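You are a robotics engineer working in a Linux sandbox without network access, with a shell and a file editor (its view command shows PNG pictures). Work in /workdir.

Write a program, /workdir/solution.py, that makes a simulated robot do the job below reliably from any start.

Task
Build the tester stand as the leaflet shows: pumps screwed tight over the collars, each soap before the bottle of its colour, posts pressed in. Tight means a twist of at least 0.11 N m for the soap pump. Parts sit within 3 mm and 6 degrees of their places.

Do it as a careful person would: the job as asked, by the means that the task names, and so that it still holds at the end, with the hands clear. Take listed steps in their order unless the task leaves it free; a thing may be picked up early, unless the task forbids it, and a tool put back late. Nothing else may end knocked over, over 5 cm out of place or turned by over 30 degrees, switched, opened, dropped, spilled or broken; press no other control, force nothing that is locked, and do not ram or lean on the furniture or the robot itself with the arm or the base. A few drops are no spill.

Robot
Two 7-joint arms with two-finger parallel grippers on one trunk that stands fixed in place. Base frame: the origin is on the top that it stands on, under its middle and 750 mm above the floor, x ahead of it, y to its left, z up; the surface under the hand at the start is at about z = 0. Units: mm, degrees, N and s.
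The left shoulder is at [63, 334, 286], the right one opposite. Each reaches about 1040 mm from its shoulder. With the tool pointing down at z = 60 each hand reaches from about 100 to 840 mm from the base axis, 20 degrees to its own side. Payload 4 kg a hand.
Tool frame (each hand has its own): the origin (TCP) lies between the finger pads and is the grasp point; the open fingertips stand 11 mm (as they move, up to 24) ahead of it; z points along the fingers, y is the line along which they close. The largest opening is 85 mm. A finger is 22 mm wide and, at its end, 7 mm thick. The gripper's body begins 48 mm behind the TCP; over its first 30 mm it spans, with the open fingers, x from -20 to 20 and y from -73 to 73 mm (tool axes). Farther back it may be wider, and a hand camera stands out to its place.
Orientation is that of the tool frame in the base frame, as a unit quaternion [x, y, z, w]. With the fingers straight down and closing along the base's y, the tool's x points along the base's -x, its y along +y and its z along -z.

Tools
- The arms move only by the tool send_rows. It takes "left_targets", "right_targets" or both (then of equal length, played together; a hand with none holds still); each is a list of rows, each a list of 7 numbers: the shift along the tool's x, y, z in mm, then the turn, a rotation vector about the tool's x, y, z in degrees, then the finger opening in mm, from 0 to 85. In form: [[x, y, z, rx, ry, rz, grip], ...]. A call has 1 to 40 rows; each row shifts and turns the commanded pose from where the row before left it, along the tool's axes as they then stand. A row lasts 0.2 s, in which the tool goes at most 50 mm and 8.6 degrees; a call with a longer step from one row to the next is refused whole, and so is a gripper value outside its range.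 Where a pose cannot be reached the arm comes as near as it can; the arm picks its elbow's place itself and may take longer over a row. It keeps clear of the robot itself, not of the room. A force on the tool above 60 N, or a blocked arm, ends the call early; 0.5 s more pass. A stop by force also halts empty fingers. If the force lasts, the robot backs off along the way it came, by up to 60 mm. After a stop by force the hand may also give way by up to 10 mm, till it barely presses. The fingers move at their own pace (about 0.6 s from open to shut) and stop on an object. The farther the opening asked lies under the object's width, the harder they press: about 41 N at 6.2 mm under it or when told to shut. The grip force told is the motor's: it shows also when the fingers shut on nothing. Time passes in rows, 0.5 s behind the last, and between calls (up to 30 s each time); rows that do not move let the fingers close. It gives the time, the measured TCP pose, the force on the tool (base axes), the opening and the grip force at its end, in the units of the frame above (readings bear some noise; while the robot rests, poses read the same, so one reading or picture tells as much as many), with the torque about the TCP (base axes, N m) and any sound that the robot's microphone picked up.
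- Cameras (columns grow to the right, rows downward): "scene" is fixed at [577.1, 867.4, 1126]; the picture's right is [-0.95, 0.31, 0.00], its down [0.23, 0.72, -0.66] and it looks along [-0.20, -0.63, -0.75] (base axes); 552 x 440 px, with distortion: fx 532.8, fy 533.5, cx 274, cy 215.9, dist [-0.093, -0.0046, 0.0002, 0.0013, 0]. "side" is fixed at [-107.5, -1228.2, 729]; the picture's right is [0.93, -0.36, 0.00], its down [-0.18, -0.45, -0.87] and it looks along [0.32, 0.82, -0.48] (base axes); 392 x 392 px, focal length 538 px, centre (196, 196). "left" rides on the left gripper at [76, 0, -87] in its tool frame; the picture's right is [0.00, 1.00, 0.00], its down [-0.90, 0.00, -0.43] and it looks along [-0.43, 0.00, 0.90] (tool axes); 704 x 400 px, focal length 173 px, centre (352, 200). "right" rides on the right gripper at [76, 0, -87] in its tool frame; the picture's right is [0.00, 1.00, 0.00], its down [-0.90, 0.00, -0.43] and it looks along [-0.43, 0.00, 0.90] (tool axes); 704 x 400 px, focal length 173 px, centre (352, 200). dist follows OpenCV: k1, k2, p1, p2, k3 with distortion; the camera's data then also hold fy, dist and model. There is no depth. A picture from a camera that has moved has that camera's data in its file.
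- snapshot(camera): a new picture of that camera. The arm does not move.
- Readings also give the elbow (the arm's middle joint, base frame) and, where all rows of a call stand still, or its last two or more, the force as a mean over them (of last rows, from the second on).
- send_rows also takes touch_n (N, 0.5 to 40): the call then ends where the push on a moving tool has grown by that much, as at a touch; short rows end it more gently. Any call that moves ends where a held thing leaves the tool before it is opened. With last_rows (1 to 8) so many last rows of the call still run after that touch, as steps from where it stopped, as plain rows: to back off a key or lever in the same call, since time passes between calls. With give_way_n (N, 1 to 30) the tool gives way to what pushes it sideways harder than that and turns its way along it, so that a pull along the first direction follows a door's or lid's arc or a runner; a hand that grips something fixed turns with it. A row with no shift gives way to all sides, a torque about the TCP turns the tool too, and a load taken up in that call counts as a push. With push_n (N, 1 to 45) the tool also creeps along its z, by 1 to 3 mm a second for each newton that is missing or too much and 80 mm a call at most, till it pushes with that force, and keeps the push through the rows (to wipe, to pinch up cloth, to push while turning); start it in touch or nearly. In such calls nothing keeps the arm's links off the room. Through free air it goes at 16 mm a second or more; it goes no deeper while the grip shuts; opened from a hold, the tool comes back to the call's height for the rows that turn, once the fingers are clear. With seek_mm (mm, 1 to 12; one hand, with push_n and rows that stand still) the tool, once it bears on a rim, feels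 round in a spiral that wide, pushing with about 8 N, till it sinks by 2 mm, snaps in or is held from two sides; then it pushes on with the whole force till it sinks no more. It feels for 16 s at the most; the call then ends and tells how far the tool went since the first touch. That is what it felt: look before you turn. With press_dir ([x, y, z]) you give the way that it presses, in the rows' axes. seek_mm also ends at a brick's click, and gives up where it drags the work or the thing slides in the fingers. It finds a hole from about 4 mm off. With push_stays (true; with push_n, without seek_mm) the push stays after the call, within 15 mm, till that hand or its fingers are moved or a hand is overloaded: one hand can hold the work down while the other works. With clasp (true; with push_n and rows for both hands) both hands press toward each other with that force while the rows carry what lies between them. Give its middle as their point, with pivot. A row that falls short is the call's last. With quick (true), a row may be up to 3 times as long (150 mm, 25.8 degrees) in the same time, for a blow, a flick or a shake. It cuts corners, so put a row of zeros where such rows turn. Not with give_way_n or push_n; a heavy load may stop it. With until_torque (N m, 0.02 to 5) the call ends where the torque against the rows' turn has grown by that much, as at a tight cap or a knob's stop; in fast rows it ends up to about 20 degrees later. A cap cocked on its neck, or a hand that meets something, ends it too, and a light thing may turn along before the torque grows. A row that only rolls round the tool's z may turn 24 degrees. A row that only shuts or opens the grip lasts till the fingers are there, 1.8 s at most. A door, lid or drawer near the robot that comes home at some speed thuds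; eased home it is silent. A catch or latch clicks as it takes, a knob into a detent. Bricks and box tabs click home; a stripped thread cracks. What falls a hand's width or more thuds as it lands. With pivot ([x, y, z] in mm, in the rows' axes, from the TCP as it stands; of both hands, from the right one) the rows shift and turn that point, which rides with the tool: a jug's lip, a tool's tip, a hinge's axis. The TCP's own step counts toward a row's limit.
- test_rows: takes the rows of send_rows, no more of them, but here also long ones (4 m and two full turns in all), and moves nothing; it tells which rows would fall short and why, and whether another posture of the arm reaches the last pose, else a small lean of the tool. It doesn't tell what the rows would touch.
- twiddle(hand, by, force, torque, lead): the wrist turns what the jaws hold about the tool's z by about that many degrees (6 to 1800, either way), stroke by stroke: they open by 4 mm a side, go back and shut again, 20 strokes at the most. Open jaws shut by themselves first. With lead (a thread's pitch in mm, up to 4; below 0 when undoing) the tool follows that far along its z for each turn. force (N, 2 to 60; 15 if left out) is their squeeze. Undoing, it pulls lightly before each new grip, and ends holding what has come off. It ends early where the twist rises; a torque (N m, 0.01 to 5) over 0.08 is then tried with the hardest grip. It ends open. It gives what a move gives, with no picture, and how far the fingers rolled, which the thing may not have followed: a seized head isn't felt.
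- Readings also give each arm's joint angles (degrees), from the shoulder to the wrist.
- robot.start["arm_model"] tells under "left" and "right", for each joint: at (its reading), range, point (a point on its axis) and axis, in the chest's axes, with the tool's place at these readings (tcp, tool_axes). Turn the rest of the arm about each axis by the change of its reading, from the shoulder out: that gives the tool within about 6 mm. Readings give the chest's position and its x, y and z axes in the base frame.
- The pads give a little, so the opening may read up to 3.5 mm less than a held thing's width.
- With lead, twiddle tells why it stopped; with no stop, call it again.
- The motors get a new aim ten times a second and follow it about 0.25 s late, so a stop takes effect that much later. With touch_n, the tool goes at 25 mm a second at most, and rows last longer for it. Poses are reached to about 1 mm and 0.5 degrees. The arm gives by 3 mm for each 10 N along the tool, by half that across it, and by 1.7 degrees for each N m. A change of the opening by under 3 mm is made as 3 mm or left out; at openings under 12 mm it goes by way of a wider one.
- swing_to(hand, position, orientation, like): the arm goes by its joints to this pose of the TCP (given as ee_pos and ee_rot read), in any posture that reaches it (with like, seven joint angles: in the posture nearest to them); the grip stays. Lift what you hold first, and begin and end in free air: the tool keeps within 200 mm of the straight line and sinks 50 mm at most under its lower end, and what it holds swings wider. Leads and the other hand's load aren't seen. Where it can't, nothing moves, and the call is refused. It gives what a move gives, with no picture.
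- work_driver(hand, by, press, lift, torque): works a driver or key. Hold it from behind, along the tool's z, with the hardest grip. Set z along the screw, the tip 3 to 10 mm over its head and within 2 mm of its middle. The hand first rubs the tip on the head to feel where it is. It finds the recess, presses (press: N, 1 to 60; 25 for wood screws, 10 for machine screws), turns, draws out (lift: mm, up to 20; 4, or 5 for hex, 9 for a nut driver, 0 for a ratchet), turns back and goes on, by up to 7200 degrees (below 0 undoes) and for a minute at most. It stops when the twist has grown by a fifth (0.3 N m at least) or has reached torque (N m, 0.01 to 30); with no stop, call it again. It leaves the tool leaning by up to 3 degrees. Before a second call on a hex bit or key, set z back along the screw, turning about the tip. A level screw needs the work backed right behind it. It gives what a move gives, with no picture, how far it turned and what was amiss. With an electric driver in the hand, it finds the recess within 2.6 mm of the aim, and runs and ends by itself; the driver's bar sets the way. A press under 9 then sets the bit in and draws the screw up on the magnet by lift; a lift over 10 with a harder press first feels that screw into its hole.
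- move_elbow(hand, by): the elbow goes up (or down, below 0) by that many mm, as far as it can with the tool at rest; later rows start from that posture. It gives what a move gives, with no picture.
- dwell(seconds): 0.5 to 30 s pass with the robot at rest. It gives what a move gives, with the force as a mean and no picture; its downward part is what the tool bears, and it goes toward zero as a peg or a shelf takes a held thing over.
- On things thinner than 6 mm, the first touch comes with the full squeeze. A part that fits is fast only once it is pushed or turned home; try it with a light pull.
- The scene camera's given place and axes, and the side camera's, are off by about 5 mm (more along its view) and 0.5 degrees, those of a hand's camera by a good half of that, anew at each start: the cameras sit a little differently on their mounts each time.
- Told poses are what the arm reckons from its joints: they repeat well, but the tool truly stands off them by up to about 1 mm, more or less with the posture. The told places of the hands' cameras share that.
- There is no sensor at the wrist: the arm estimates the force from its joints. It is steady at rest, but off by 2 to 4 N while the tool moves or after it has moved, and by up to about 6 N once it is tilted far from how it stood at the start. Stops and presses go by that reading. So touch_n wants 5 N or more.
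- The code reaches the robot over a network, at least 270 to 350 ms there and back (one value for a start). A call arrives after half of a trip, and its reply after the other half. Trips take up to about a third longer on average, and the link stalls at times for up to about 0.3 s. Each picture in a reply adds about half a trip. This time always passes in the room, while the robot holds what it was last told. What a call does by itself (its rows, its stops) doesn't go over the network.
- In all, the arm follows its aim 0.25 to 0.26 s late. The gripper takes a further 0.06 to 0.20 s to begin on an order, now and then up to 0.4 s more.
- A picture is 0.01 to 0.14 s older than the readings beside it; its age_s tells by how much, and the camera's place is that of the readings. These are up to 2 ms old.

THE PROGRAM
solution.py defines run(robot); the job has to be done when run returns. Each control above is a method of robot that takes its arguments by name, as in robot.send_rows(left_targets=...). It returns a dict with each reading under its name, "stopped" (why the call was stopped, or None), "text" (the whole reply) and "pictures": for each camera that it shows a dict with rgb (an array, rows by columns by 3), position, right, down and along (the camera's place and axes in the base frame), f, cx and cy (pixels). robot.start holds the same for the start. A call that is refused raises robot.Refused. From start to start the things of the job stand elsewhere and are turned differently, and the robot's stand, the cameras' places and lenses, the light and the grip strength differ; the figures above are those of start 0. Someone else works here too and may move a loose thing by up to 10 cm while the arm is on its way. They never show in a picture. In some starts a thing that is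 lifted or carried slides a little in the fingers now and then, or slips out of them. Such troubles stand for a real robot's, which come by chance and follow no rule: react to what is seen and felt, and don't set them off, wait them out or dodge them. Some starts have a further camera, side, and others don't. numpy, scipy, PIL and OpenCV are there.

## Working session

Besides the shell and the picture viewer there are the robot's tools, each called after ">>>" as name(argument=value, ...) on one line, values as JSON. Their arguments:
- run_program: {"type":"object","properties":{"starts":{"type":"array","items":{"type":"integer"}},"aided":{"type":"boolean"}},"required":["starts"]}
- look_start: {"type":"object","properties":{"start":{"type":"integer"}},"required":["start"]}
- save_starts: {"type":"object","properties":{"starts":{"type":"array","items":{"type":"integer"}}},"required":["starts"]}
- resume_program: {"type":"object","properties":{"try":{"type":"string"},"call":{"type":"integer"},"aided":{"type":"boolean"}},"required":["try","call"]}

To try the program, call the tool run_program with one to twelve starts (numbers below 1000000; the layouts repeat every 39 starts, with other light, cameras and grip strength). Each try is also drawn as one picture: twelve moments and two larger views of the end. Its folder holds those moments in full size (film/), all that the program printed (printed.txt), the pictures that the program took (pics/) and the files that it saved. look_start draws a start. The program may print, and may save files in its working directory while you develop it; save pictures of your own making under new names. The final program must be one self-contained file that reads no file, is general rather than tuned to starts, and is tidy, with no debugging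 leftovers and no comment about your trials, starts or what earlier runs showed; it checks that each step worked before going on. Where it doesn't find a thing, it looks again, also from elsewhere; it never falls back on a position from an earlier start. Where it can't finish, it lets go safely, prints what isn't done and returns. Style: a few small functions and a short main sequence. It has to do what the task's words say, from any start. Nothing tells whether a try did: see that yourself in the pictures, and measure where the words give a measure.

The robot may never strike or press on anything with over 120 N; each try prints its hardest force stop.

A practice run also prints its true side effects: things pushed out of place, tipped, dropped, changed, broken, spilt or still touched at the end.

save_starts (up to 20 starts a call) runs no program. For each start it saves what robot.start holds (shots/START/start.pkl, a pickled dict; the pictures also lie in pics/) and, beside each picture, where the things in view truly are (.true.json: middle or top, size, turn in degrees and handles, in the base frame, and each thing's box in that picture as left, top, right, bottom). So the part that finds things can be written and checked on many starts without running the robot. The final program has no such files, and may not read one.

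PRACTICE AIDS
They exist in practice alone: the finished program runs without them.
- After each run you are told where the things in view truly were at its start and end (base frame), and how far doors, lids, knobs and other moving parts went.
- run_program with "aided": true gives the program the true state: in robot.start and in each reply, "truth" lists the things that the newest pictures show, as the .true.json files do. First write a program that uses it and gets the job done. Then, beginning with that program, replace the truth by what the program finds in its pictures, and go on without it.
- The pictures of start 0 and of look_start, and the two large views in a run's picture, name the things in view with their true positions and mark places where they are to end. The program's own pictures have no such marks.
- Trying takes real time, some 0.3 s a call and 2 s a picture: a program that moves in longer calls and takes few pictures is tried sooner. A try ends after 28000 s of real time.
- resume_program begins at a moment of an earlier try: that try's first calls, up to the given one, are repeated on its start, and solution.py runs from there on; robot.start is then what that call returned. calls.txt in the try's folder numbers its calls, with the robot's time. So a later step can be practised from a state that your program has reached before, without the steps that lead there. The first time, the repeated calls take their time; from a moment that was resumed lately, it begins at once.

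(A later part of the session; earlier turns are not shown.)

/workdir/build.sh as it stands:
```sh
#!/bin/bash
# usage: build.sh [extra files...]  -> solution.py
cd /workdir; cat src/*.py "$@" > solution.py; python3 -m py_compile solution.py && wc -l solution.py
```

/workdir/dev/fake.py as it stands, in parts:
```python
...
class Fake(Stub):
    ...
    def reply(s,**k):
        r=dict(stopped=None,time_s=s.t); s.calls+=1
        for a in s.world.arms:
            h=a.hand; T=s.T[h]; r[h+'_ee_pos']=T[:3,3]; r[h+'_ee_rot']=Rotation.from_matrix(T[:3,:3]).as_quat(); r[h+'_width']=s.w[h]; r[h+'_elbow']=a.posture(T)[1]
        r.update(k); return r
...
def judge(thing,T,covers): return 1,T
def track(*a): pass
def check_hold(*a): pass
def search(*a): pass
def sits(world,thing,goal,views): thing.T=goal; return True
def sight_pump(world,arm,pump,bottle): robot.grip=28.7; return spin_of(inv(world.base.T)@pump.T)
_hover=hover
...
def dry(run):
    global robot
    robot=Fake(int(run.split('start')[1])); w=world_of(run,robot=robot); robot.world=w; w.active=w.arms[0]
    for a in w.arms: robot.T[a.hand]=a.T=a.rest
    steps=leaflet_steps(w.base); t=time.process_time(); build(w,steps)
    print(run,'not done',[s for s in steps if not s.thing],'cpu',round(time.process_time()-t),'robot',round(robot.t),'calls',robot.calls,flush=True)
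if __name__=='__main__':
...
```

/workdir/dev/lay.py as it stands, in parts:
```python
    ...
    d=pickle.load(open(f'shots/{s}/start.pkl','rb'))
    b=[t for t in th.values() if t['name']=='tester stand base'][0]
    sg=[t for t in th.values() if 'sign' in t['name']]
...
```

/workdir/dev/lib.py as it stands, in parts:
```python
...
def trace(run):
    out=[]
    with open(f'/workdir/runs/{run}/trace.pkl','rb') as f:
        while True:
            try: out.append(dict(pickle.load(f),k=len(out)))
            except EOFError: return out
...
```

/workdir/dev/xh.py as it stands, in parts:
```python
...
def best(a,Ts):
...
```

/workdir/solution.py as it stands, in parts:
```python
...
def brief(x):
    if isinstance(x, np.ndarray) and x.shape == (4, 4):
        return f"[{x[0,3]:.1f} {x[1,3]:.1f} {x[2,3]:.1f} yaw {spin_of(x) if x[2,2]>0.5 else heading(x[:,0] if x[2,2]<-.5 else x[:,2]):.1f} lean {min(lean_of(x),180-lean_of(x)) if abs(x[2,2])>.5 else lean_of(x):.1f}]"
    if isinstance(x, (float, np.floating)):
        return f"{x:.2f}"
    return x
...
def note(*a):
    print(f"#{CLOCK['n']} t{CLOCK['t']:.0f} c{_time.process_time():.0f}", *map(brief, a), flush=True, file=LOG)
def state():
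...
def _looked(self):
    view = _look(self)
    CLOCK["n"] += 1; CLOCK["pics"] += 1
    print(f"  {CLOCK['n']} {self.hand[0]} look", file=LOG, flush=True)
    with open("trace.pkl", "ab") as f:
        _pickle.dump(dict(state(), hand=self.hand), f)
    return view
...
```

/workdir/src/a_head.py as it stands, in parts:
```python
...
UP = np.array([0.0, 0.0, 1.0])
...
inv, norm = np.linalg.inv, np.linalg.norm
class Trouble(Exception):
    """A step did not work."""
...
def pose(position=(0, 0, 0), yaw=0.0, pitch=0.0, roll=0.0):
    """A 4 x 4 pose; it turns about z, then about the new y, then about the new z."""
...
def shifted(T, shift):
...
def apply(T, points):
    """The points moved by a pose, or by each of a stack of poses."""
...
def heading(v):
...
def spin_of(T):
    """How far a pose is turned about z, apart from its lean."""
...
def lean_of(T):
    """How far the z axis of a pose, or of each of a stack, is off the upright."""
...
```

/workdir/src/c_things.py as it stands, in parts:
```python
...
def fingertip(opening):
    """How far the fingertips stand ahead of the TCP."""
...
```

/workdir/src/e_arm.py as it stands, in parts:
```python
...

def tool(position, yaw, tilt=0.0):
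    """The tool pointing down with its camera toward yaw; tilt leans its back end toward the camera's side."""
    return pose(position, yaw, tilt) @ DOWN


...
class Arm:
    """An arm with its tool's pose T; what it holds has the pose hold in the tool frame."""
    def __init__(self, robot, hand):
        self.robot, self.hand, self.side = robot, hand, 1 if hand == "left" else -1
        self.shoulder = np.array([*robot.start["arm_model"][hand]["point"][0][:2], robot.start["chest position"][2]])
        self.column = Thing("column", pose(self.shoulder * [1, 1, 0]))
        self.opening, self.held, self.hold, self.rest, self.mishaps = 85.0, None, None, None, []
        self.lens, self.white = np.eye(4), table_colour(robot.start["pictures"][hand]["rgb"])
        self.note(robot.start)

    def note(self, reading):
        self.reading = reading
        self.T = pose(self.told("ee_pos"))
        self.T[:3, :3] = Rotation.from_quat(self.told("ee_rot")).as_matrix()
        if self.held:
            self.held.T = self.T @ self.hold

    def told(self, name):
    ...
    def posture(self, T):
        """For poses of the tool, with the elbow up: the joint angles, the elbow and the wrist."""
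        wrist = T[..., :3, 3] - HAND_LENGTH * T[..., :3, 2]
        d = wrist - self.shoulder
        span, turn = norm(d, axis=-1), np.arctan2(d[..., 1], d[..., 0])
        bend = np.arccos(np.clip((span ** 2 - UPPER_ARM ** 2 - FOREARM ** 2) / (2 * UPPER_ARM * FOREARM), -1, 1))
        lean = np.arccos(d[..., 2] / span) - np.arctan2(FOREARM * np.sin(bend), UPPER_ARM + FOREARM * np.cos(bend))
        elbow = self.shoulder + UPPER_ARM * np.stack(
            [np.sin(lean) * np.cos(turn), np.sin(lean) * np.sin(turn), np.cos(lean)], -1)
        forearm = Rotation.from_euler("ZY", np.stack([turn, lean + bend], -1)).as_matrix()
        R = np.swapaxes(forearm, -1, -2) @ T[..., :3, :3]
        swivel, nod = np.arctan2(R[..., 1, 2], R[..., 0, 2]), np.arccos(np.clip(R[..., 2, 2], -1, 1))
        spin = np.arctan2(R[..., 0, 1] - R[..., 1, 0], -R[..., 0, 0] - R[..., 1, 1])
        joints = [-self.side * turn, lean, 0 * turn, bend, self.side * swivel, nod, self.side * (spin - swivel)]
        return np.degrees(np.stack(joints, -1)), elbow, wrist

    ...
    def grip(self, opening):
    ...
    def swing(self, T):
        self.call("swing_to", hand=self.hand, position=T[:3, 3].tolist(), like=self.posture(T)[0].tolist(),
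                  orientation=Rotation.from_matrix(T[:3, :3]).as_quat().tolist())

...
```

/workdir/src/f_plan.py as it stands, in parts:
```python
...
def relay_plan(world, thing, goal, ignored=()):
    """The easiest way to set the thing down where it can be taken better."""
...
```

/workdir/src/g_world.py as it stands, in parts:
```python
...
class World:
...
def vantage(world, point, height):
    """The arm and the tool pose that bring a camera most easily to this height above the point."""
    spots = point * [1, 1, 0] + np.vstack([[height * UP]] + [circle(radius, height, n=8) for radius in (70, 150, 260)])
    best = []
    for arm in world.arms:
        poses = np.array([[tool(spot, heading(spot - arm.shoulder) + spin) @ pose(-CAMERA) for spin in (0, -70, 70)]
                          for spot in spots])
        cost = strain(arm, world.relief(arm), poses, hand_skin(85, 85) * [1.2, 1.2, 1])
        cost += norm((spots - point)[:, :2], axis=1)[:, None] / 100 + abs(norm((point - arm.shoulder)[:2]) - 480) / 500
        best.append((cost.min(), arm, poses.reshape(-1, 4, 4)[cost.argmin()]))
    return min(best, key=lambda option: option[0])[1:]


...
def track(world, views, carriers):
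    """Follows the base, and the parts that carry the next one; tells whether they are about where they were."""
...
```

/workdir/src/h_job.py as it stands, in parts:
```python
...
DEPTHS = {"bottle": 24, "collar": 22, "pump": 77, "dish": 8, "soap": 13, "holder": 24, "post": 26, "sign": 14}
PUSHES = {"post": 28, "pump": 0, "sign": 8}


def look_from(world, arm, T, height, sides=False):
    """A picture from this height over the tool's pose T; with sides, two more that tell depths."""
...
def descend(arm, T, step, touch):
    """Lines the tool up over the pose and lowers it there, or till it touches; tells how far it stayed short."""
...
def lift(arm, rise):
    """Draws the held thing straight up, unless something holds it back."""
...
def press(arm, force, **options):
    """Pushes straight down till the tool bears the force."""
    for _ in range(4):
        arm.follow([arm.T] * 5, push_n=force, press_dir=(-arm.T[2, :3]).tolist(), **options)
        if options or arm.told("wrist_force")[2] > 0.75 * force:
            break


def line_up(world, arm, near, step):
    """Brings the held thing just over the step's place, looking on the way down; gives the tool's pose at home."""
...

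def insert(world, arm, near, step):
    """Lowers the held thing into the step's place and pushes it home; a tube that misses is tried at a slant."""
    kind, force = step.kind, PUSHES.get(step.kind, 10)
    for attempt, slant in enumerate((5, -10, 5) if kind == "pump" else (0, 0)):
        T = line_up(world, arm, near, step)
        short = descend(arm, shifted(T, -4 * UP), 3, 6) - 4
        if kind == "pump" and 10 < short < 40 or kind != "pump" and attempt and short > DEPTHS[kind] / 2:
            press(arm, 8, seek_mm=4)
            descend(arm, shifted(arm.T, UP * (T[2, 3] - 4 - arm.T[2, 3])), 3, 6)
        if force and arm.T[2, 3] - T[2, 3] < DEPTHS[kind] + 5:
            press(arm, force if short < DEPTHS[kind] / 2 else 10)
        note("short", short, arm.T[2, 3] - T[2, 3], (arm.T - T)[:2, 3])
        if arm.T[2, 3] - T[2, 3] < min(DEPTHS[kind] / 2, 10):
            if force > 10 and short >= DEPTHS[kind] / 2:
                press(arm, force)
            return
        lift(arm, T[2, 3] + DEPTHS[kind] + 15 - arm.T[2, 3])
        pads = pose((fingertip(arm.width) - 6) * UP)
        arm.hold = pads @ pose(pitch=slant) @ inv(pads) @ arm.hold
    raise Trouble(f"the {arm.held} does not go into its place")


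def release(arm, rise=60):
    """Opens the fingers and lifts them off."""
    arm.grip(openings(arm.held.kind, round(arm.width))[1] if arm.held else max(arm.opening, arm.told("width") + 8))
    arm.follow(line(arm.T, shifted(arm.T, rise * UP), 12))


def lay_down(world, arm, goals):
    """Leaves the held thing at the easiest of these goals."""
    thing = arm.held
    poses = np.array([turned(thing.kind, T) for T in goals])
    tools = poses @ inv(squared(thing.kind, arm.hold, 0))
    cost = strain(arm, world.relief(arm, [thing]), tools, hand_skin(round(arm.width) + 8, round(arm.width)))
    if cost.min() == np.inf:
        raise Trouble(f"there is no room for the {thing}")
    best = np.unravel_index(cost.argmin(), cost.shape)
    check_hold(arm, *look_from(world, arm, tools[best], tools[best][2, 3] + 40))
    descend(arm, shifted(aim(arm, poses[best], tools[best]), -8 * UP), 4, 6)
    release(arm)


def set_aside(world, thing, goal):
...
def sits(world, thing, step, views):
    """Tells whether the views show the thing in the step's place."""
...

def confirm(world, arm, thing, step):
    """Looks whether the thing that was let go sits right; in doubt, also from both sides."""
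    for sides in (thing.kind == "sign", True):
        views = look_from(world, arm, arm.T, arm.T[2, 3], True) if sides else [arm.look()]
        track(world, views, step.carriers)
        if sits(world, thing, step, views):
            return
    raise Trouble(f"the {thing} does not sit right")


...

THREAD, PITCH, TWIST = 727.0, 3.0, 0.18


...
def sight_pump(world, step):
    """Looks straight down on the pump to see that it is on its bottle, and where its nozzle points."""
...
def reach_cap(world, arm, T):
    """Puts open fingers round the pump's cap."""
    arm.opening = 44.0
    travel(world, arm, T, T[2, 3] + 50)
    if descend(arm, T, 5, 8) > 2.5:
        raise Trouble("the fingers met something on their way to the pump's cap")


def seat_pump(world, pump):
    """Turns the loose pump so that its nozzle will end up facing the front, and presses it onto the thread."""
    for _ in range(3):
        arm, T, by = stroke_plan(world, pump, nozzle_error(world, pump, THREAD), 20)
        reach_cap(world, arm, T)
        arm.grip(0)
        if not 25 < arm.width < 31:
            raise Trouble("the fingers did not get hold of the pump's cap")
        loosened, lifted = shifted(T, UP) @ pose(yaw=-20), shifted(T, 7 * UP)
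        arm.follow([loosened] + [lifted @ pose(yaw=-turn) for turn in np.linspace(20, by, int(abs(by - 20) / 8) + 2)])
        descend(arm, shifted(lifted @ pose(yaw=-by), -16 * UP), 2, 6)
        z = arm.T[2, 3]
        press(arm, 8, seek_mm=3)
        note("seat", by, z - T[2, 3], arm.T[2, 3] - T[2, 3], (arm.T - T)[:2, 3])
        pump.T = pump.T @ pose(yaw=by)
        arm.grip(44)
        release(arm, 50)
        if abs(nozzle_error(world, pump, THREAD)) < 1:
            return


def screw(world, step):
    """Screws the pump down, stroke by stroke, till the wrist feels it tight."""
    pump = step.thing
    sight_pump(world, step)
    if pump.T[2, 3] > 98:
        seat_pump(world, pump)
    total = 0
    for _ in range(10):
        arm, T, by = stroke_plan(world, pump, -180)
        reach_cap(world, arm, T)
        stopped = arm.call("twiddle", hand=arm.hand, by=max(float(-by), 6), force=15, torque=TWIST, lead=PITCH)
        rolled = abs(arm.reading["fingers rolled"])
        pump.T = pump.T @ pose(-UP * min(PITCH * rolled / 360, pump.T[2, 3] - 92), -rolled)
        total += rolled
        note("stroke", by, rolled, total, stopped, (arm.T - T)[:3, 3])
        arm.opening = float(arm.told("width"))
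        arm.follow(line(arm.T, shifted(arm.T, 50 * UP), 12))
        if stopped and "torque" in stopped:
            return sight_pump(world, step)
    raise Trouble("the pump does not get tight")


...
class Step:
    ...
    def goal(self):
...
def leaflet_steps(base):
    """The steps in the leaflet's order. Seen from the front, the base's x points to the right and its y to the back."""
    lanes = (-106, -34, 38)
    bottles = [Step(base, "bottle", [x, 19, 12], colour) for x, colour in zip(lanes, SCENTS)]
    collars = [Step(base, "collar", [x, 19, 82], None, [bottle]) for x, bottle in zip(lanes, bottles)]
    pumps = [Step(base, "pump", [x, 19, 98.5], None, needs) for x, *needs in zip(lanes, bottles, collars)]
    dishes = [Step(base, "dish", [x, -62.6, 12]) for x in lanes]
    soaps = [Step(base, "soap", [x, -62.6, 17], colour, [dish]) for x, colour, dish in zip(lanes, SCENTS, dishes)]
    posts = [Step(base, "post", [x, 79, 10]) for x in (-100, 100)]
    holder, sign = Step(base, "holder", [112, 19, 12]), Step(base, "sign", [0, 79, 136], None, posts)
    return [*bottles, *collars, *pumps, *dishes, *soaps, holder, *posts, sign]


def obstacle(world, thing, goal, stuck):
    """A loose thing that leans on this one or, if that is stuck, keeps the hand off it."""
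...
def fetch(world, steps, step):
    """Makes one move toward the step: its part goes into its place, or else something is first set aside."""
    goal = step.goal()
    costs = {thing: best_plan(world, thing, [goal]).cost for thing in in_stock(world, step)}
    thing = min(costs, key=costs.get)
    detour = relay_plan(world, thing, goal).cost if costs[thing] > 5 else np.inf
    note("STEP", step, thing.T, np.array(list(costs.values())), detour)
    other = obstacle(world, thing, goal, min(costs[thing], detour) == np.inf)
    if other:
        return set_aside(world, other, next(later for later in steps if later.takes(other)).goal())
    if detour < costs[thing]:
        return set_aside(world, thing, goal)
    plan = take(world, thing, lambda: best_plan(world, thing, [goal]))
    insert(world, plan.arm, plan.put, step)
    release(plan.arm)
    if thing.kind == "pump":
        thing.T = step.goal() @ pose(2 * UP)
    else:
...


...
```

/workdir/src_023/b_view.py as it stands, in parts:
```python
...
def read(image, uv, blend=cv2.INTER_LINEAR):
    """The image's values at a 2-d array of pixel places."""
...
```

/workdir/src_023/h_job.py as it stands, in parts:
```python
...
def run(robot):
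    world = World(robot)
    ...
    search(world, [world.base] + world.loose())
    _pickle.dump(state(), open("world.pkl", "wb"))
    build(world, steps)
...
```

```bash
cd /workdir && grep -h "heard" runs/023_start0/log.txt | cut -c1-250 | head -5; python3 - <<'E'
def sub(path, a, b):
    s=open(path).read(); assert s.count(a)==1,(path,a,s.count(a)); open(path,'w').write(s.replace(a,b))
s=open('/workdir/src/h_job.py').read()
i,j=s.index('def insert('),s.index('def release(')
s=s[:i]+'''def insert(world, arm, near, step):
    """Lowers the held thing into the step's place and pushes it home; a tube that misses is tried at a slant."""
    depth, is_pump = DEPTHS[step.kind], step.kind == "pump"
    for attempt, slant in enumerate((5, -10, 5) if is_pump else (0, 0)):
        T = line_up(world, arm, near, step)
        arm.heard, fits = "", min(depth / 2, 10)
        short = descend(arm, shifted(T, -4 * UP), 3, 6) - 4
        if fits < short < 40 and (attempt or is_pump):
            press(arm, 8, seek_mm=4)
        if not is_pump:
            press(arm, 10)
        note("short", short, arm.T[2, 3] - T[2, 3], (arm.T - T)[:2, 3])
        if arm.T[2, 3] - T[2, 3] < fits:
            for force in (28, 40) if step.kind == "post" else ():
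                press(arm, force)
                if "snap" in arm.heard:
                    break
            return
        lift(arm, T[2, 3] + depth + 15 - arm.T[2, 3])
        pads = pose((fingertip(arm.width) - 6) * UP)
        arm.hold = pads @ pose(pitch=slant) @ inv(pads) @ arm.hold
    raise Trouble(f"the {arm.held} does not go into its place")


'''+s[j:]
open('/workdir/src/h_job.py','w').write(s)
P='/workdir/src/h_job.py'
sub(P,'PUSHES = {"post": 28, "pump": 0, "sign": 8}\n','')
sub(P,'''        arm.grip(44)
        release(arm, 50)''','''        arm.opening = 44.0
        release(arm, 50)''')
sub(P,'''        pump.T = pump.T @ pose(yaw=by)
''','''        pump.T = pump.T @ pose(UP * (SEATED - pump.T[2, 3]), by)
''')
sub(P,'THREAD, PITCH, TWIST = 727.0, 3.0, 0.18','THREAD, PITCH, TWIST = 727.0, 3.0, 0.18\nSEATED, TIGHT = 98.5, 92.0  # heights of the cap')
sub(P,'if pump.T[2, 3] > 98:','if pump.T[2, 3] > SEATED + 1:')
sub(P,'pump.T[2, 3] - 92)','pump.T[2, 3] - TIGHT)')
sub(P,'[x, 19, 98.5]','[x, 19, SEATED]')
sub(P,'''    else:
        confirm(world''','''    elif thing.kind == "post":  # it is fast in the base, and must not be taken again
        thing.T = step.goal()
    else:
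        confirm(world''')
P='/workdir/src/e_arm.py'
sub(P,'''        self.note(robot.start)
''','''        self.heard = ""
        self.note(robot.start)
''')
sub(P,'''        self.reading = reading
''','''        self.reading = reading
        self.heard += str(reading.get("heard", ""))
''')
sub('/workdir/src/g_world.py','''        best.append((cost.min(), arm,''','''        best.append((cost.min() + 0.3 * (arm is not world.active), arm,''')
E
cat > dev/dbg.py <<'E'


np.set_printoptions(precision=1, suppress=True, linewidth=200)
import time as _time, pickle as _pickle
LOG = open("log.txt", "w")
def brief(x):
    if isinstance(x, np.ndarray) and x.shape == (4, 4):
        return f"[{x[0,3]:.1f} {x[1,3]:.1f} {x[2,3]:.1f} yaw {spin_of(x) if x[2,2]>0.5 else heading(x[:,0] if x[2,2]<-.5 else x[:,2]):.1f} lean {min(lean_of(x),180-lean_of(x)) if abs(x[2,2])>.5 else lean_of(x):.1f}]"
    if isinstance(x, (float, np.floating)):
        return f"{x:.2f}"
    return x
CLOCK = {"t": 0, "n": 0, "pics": 0}
TRUTH, CAP = {}, [1e9]
def true_error(thing):
    names = {"base": "stand base", "dish": "dish", "bottle": "bottle", "collar": "collar", "soap": "round", "holder": "holder", "sign": "sign", "pump": "pump"}
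    near = [t for t in TRUTH.get("now") or [] if names.get(thing.kind, "?") in t["name"]]
    if not near or thing.T is None:
        return ""
    centre = apply(thing.T, thing.middle * UP)
    t = min(near, key=lambda t: norm(centre - t["centre"]))
    return f"ERR {centre - t['centre']} tilt {t.get('tilt')}" if thing.kind != "pump" or norm(centre - t["centre"]) < 25 else ""
def note(*a):
    err = true_error(a[1]) if a[0] in ("plan", "sits", "hold") else true_error(WORLD[0].base) if a[0] == "track" else ""
    print(f"#{CLOCK['n']} t{CLOCK['t']:.0f} c{_time.process_time():.0f}", *map(brief, a[:3]), err, *map(brief, a[3:]), flush=True, file=LOG)
def state():
    w = WORLD[0]
    return dict(n=CLOCK["n"], table=w.table, active=w.active and w.active.hand, truth=TRUTH.get("now"),
                things=[(t.kind, t.T, t.colour, t.placed) for t in w.things],
                arms=[dict(T=a.T, lens=a.lens, rest=a.rest, white=a.white, opening=a.opening, width=float(a.told("width")), hold=a.hold, held=w.things.index(a.held) if a.held else None) for a in w.arms])
_call, _look = Arm.call, Arm.look
class TimeUp(BaseException):
    pass
def _logged(self, control, **k):
    if CLOCK["t"] > CAP[0]:
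        raise TimeUp
    try:
        return _call(self, control, **k)
    finally:
        r = self.reading
        CLOCK["n"] += 1; CLOCK["t"] = r["time_s"]
        extra = [l for l in r["text"].splitlines() if not l.startswith(("left_", "right_", "time_s", "chest", "left j", "right j", "truth"))]
        opts = {a: b for a, b in k.items() if "targets" not in a and a not in ("hand", "like", "position", "orientation", "press_dir")}
        q = self.told('joint angles')
        print(f"  {CLOCK['n']} t{CLOCK['t']:.0f} {self.hand[0]} {control[:5]} {opts or ''} {brief(self.T)} w{self.told('width')} F{self.told('wrist_force')} q3 {q[2]:.0f} q7 {q[6]:.0f}", " | ".join(extra)[:300], flush=True, file=LOG)
def _looked(self):
    view = _look(self)
    CLOCK["n"] += 1; CLOCK["pics"] += 1
    print(f"  {CLOCK['n']} {self.hand[0]} look", file=LOG, flush=True)
    with open("trace.pkl", "ab") as f:
        _pickle.dump(dict(state(), hand=self.hand), f)
    return view
Arm.call, Arm.look = _logged, _looked
WORLD = []
_init = World.__init__
class Spy:
    def __init__(self, robot):
        self._robot = robot
    def __getattr__(self, name):
        return getattr(self._robot, name)
    def snapshot(self, **k):
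        r = self._robot.snapshot(**k)
        t = r.get("truth")
        TRUTH["now"] = t.get("things") if isinstance(t, dict) else t
        return r
def _winit(self, robot):
    WORLD[:] = [self]; _init(self, Spy(robot))
World.__init__ = _winit
_build, _run = build, run
def build(world, steps):
    _pickle.dump(state(), open("world.pkl", "wb"))
    _build(world, steps)
def run(robot):
    try:
        _run(robot)
    except TimeUp:
        print("time up")
    print(CLOCK, round(_time.process_time()))
E
cat > dev/short.py <<'E'
_steps = leaflet_steps
def leaflet_steps(base):
    steps = _steps(base)
    return [s for i, s in enumerate(steps) if i >= 15 or i % 3 == 1]
CAP[0] = 1000
E
python3 - <<'E'
s=open('/workdir/dev/fake.py').read()
s=s.replace("def track(*a): pass","def track(*a): return True").replace("def sits(world,thing,goal,views): thing.T=goal; return True","def sits(world,thing,step,views): thing.T=step.goal(); return True").replace("def sight_pump(world,arm,pump,bottle): robot.grip=28.7; return spin_of(inv(world.base.T)@pump.T)","def sight_pump(world,step):\n    robot.grip=28.7; arm,T=vantage(world,step.thing.centre,270); look_from(world,arm,T,T[2,3])").replace("if not s.thing]","if not s.done]").replace("r[h+'_width']=s.w[h];","r[h+'_width']=s.w[h]; r[h+'_wrist_force']=[0,0,50];")
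open('/workdir/dev/fake.py','w').write(s)
E
time python3 dev/fake.py 023_start0
```

```text
  592 l send_ {'push_n': 28, 'press_dir': [0.009804998791356098, -0.0019358280009828975, 0.9999500560371262]} [238.6 -207.9 153.1 yaw -96.0 lean 0.5] w16.0 F[-1.5  9.  27.8] q3 -39 q7 4 heard: snap
  . STEP pump at [-106, 19] [507.1 319.7 16.7 yaw -131.5 lean 77.9] [inf 5.5 5.1] 6.39
  . STEP pump at [-34, 19] [218.3 255.9 14.9 yaw -127.0 lean 90.6] [inf 6.1] 5.44
   no route right [267.5 204.8 106.9 yaw 53.0 lean 0.6] [155.7 289.1 31.9 yaw 53.0 lean 0.6] [ 68.9  45.8   0.   75.3   0.2  58.3 -16. ] [ 81.3  58.1   0.   63.9   0.3  57.5 -28.5]
  . STEP pump at [-34, 19] [512.4 207.6 14.4 yaw -126.8 lean 90.1] [inf inf] 9.20
  . STEP pump at [-34, 19] [-15.0 -180.0 6.4 yaw 180.0 lean 90.0] [inf inf] 9.01
   no route left [-2.0 -110.0 195.5 yaw 180.0 lean 0.0] [-2.0 -250.0 25.7 yaw 180.0 lean 0.0] [98.  24.7 -0.  96.6  0.  58.7 82. ] [96.1 53.9 -0.  75.4 -0.  50.8 83.9]
  . STEP pump at [-34, 19] [115.6 -169.4 6.4 yaw 45.0 lean 90.0] [inf inf] 8.55
   no route left [106.4 -178.6 155.7 yaw 45.0 lean 0.0] [155.9 -228.1 25.7 yaw 45.0 lean 0.0] [  84.8   35.2   -0.    86.3   -0.    58.5 -129.8] [  80.2   52.    -0.    79.7    0.    48.2 -125.2]
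  . STEP pump at [-34, 19] [115.6 -169.4 6.4 yaw 45.0 lean 90.0] [inf inf] 8.55
   no route left [106.4 -178.6 155.7 yaw 45.0 lean 0.0] [155.9 -228.1 25.7 yaw 45.0 lean 0.0] [  84.8   35.2   -0.    86.3   -0.    58.5 -129.8] [  80.2   52.    -0.    79.7    0.    48.2 -125.2]
  . STEP pump at [-34, 19] [115.6 -169.4 6.4 yaw 45.0 lean 90.0] [inf inf] 8.55
   no route left [106.4 -178.6 155.7 yaw 45.0 lean 0.0] [155.9 -228.1 25.7 yaw 45.0 lean 0.0] [  84.8   35.2   -0.    86.3   -0.    58.5 -129.8] [  80.2   52.    -0.    79.7    0.    48.2 -125.2]
  . STEP pump at [-34, 19] [115.6 -169.4 6.4 yaw 45.0 lean 90.0] [inf inf] 8.55
   no route left [106.4 -178.6 155.7 yaw 45.0 lean 0.0] [155.9 -228.1 25.7 yaw 45.0 lean 0.0] [  84.8   35.2   -0.    86.3    0.    58.5 -129.8] [  80.2   52.    -0.    79.7    0.    48.2 -125.2]
  . STEP pump at [38, 19] [115.6 -169.4 6.4 yaw 45.0 lean 90.0] [inf inf] 8.55
   no route left [106.4 -178.6 155.7 yaw 45.0 lean 0.0] [155.9 -228.1 25.7 yaw 45.0 lean 0.0] [  84.8   35.2   -0.    86.3   -0.    58.5 -129.8] [  80.2   52.    -0.    79.7   -0.    48.2 -125.2]
  . STEP pump at [38, 19] [115.6 -169.4 6.4 yaw 45.0 lean 90.0] [inf inf] 8.55
   no route left [106.4 -178.6 155.7 yaw 45.0 lean 0.0] [155.9 -228.1 25.7 yaw 45.0 lean 0.0] [  84.8   35.2   -0.    86.3   -0.    58.5 -129.8] [  80.2   52.    -0.    79.7    0.    48.2 -125.2]
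  . STEP pump at [38, 19] [115.6 -169.4 6.4 yaw 45.0 lean 90.0] [inf inf] 8.55
   no route left [106.4 -178.6 155.7 yaw 45.0 lean 0.0] [155.9 -228.1 25.7 yaw 45.0 lean 0.0] [  84.8   35.2   -0.    86.3   -0.    58.5 -129.8] [  80.2   52.    -0.    79.7    0.    48.2 -125.2]
  . STEP pump at [38, 19] [115.6 -169.4 6.4 yaw 45.0 lean 90.0] [inf inf] 8.55
   no route left [106.4 -178.6 155.7 yaw 45.0 lean 0.0] [155.9 -228.1 25.7 yaw 45.0 lean 0.0] [  84.8   35.2   -0.    86.3   -0.    58.5 -129.8] [  80.2   52.    -0.    79.7    0.    48.2 -125.2]
  . STEP pump at [38, 19] [115.6 -169.4 6.4 yaw 45.0 lean 90.0] [inf inf] 8.55
   no route left [106.4 -178.6 155.7 yaw 45.0 lean 0.0] [155.9 -228.1 25.7 yaw 45.0 lean 0.0] [  84.8   35.2   -0.    86.3    0.    58.5 -129.8] [  80.2   52.    -0.    79.7    0.    48.2 -125.2]
  . STEP pump at [38, 19] [115.6 -169.4 6.4 yaw 45.0 lean 90.0] [inf inf] 8.55
   no route left [106.4 -178.6 155.7 yaw 45.0 lean 0.0] [155.9 -228.1 25.7 yaw 45.0 lean 0.0] [  84.8   35.2   -0.    86.3    0.    58.5 -129.8] [  80.2   52.    -0.    79.7    0.    48.2 -125.2]
  . STEP pump at [38, 19] [115.6 -169.4 6.4 yaw 45.0 lean 90.0] [inf inf] 8.55
   no route left [106.4 -178.6 155.7 yaw 45.0 lean 0.0] [155.9 -228.1 25.7 yaw 45.0 lean 0.0] [  84.8   35.2   -0.    86.3   -0.    58.5 -129.8] [  80.2   52.    -0.    79.7    0.    48.2 -125.2]
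023_start0 not done [pump at [-34, 19], pump at [38, 19]] cpu 181 robot 1131 calls 412
real	3m2.813s
user	2m56.750s
sys	0m6.010s
```

```bash
cd /workdir && python3 - <<'E'
def sub(path, a, b):
    s=open(path).read(); assert s.count(a)==1,(path,a,s.count(a)); open(path,'w').write(s.replace(a,b))
P='/workdir/src/h_job.py'
sub(P,'''-8 * UP), 4, 6)
    release(arm)
''','''-8 * UP), 4, 6)
    release(arm)
    thing.T = poses[best]
''')
sub(P,'''    thing = min(costs, key=costs.get)
    detour = relay_plan(world, thing, goal).cost if costs[thing] > 5 else np.inf
    note("STEP", step, thing.T, np.array(list(costs.values())), detour)
    other = obstacle(world, thing, goal, min(costs[thing], detour) == np.inf)
    if other:
''','''    for thing in sorted(costs, key=costs.get):
        detour = relay_plan(world, thing, goal).cost if costs[thing] > 5 else np.inf
        stuck = min(costs[thing], detour) == np.inf
        other = obstacle(world, thing, goal, stuck)
        note("STEP", step, thing.T, np.array(list(costs.values())), detour, other)
        if other or not stuck:
            break
    if other:
''')
E
./build.sh dev/dbg.py dev/short.py; time python3 dev/fake.py 023_start0 | grep -v "no route"
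```

```text
1606 solution.py
  . STEP pump at [-106, 19] [507.1 319.7 16.7 yaw -131.5 lean 77.9] [inf 5.5 5.1] 6.39 None
  . STEP pump at [-34, 19] [218.3 255.9 14.9 yaw -127.0 lean 90.6] [inf 6.1] 5.44 None
  . STEP pump at [38, 19] [512.4 207.6 14.4 yaw -126.8 lean 90.1] [inf] 8.98 None
  . STEP pump at [38, 19] [-15.0 -180.0 14.4 yaw 180.0 lean 90.0] [inf] 8.70 None
  . STEP pump at [38, 19] [115.6 -169.4 14.4 yaw 45.0 lean 90.0] [3.1] inf None
023_start0 not done [] cpu 97 robot 1176 calls 376
real	1m38.347s
user	1m35.158s
sys	0m3.322s
```

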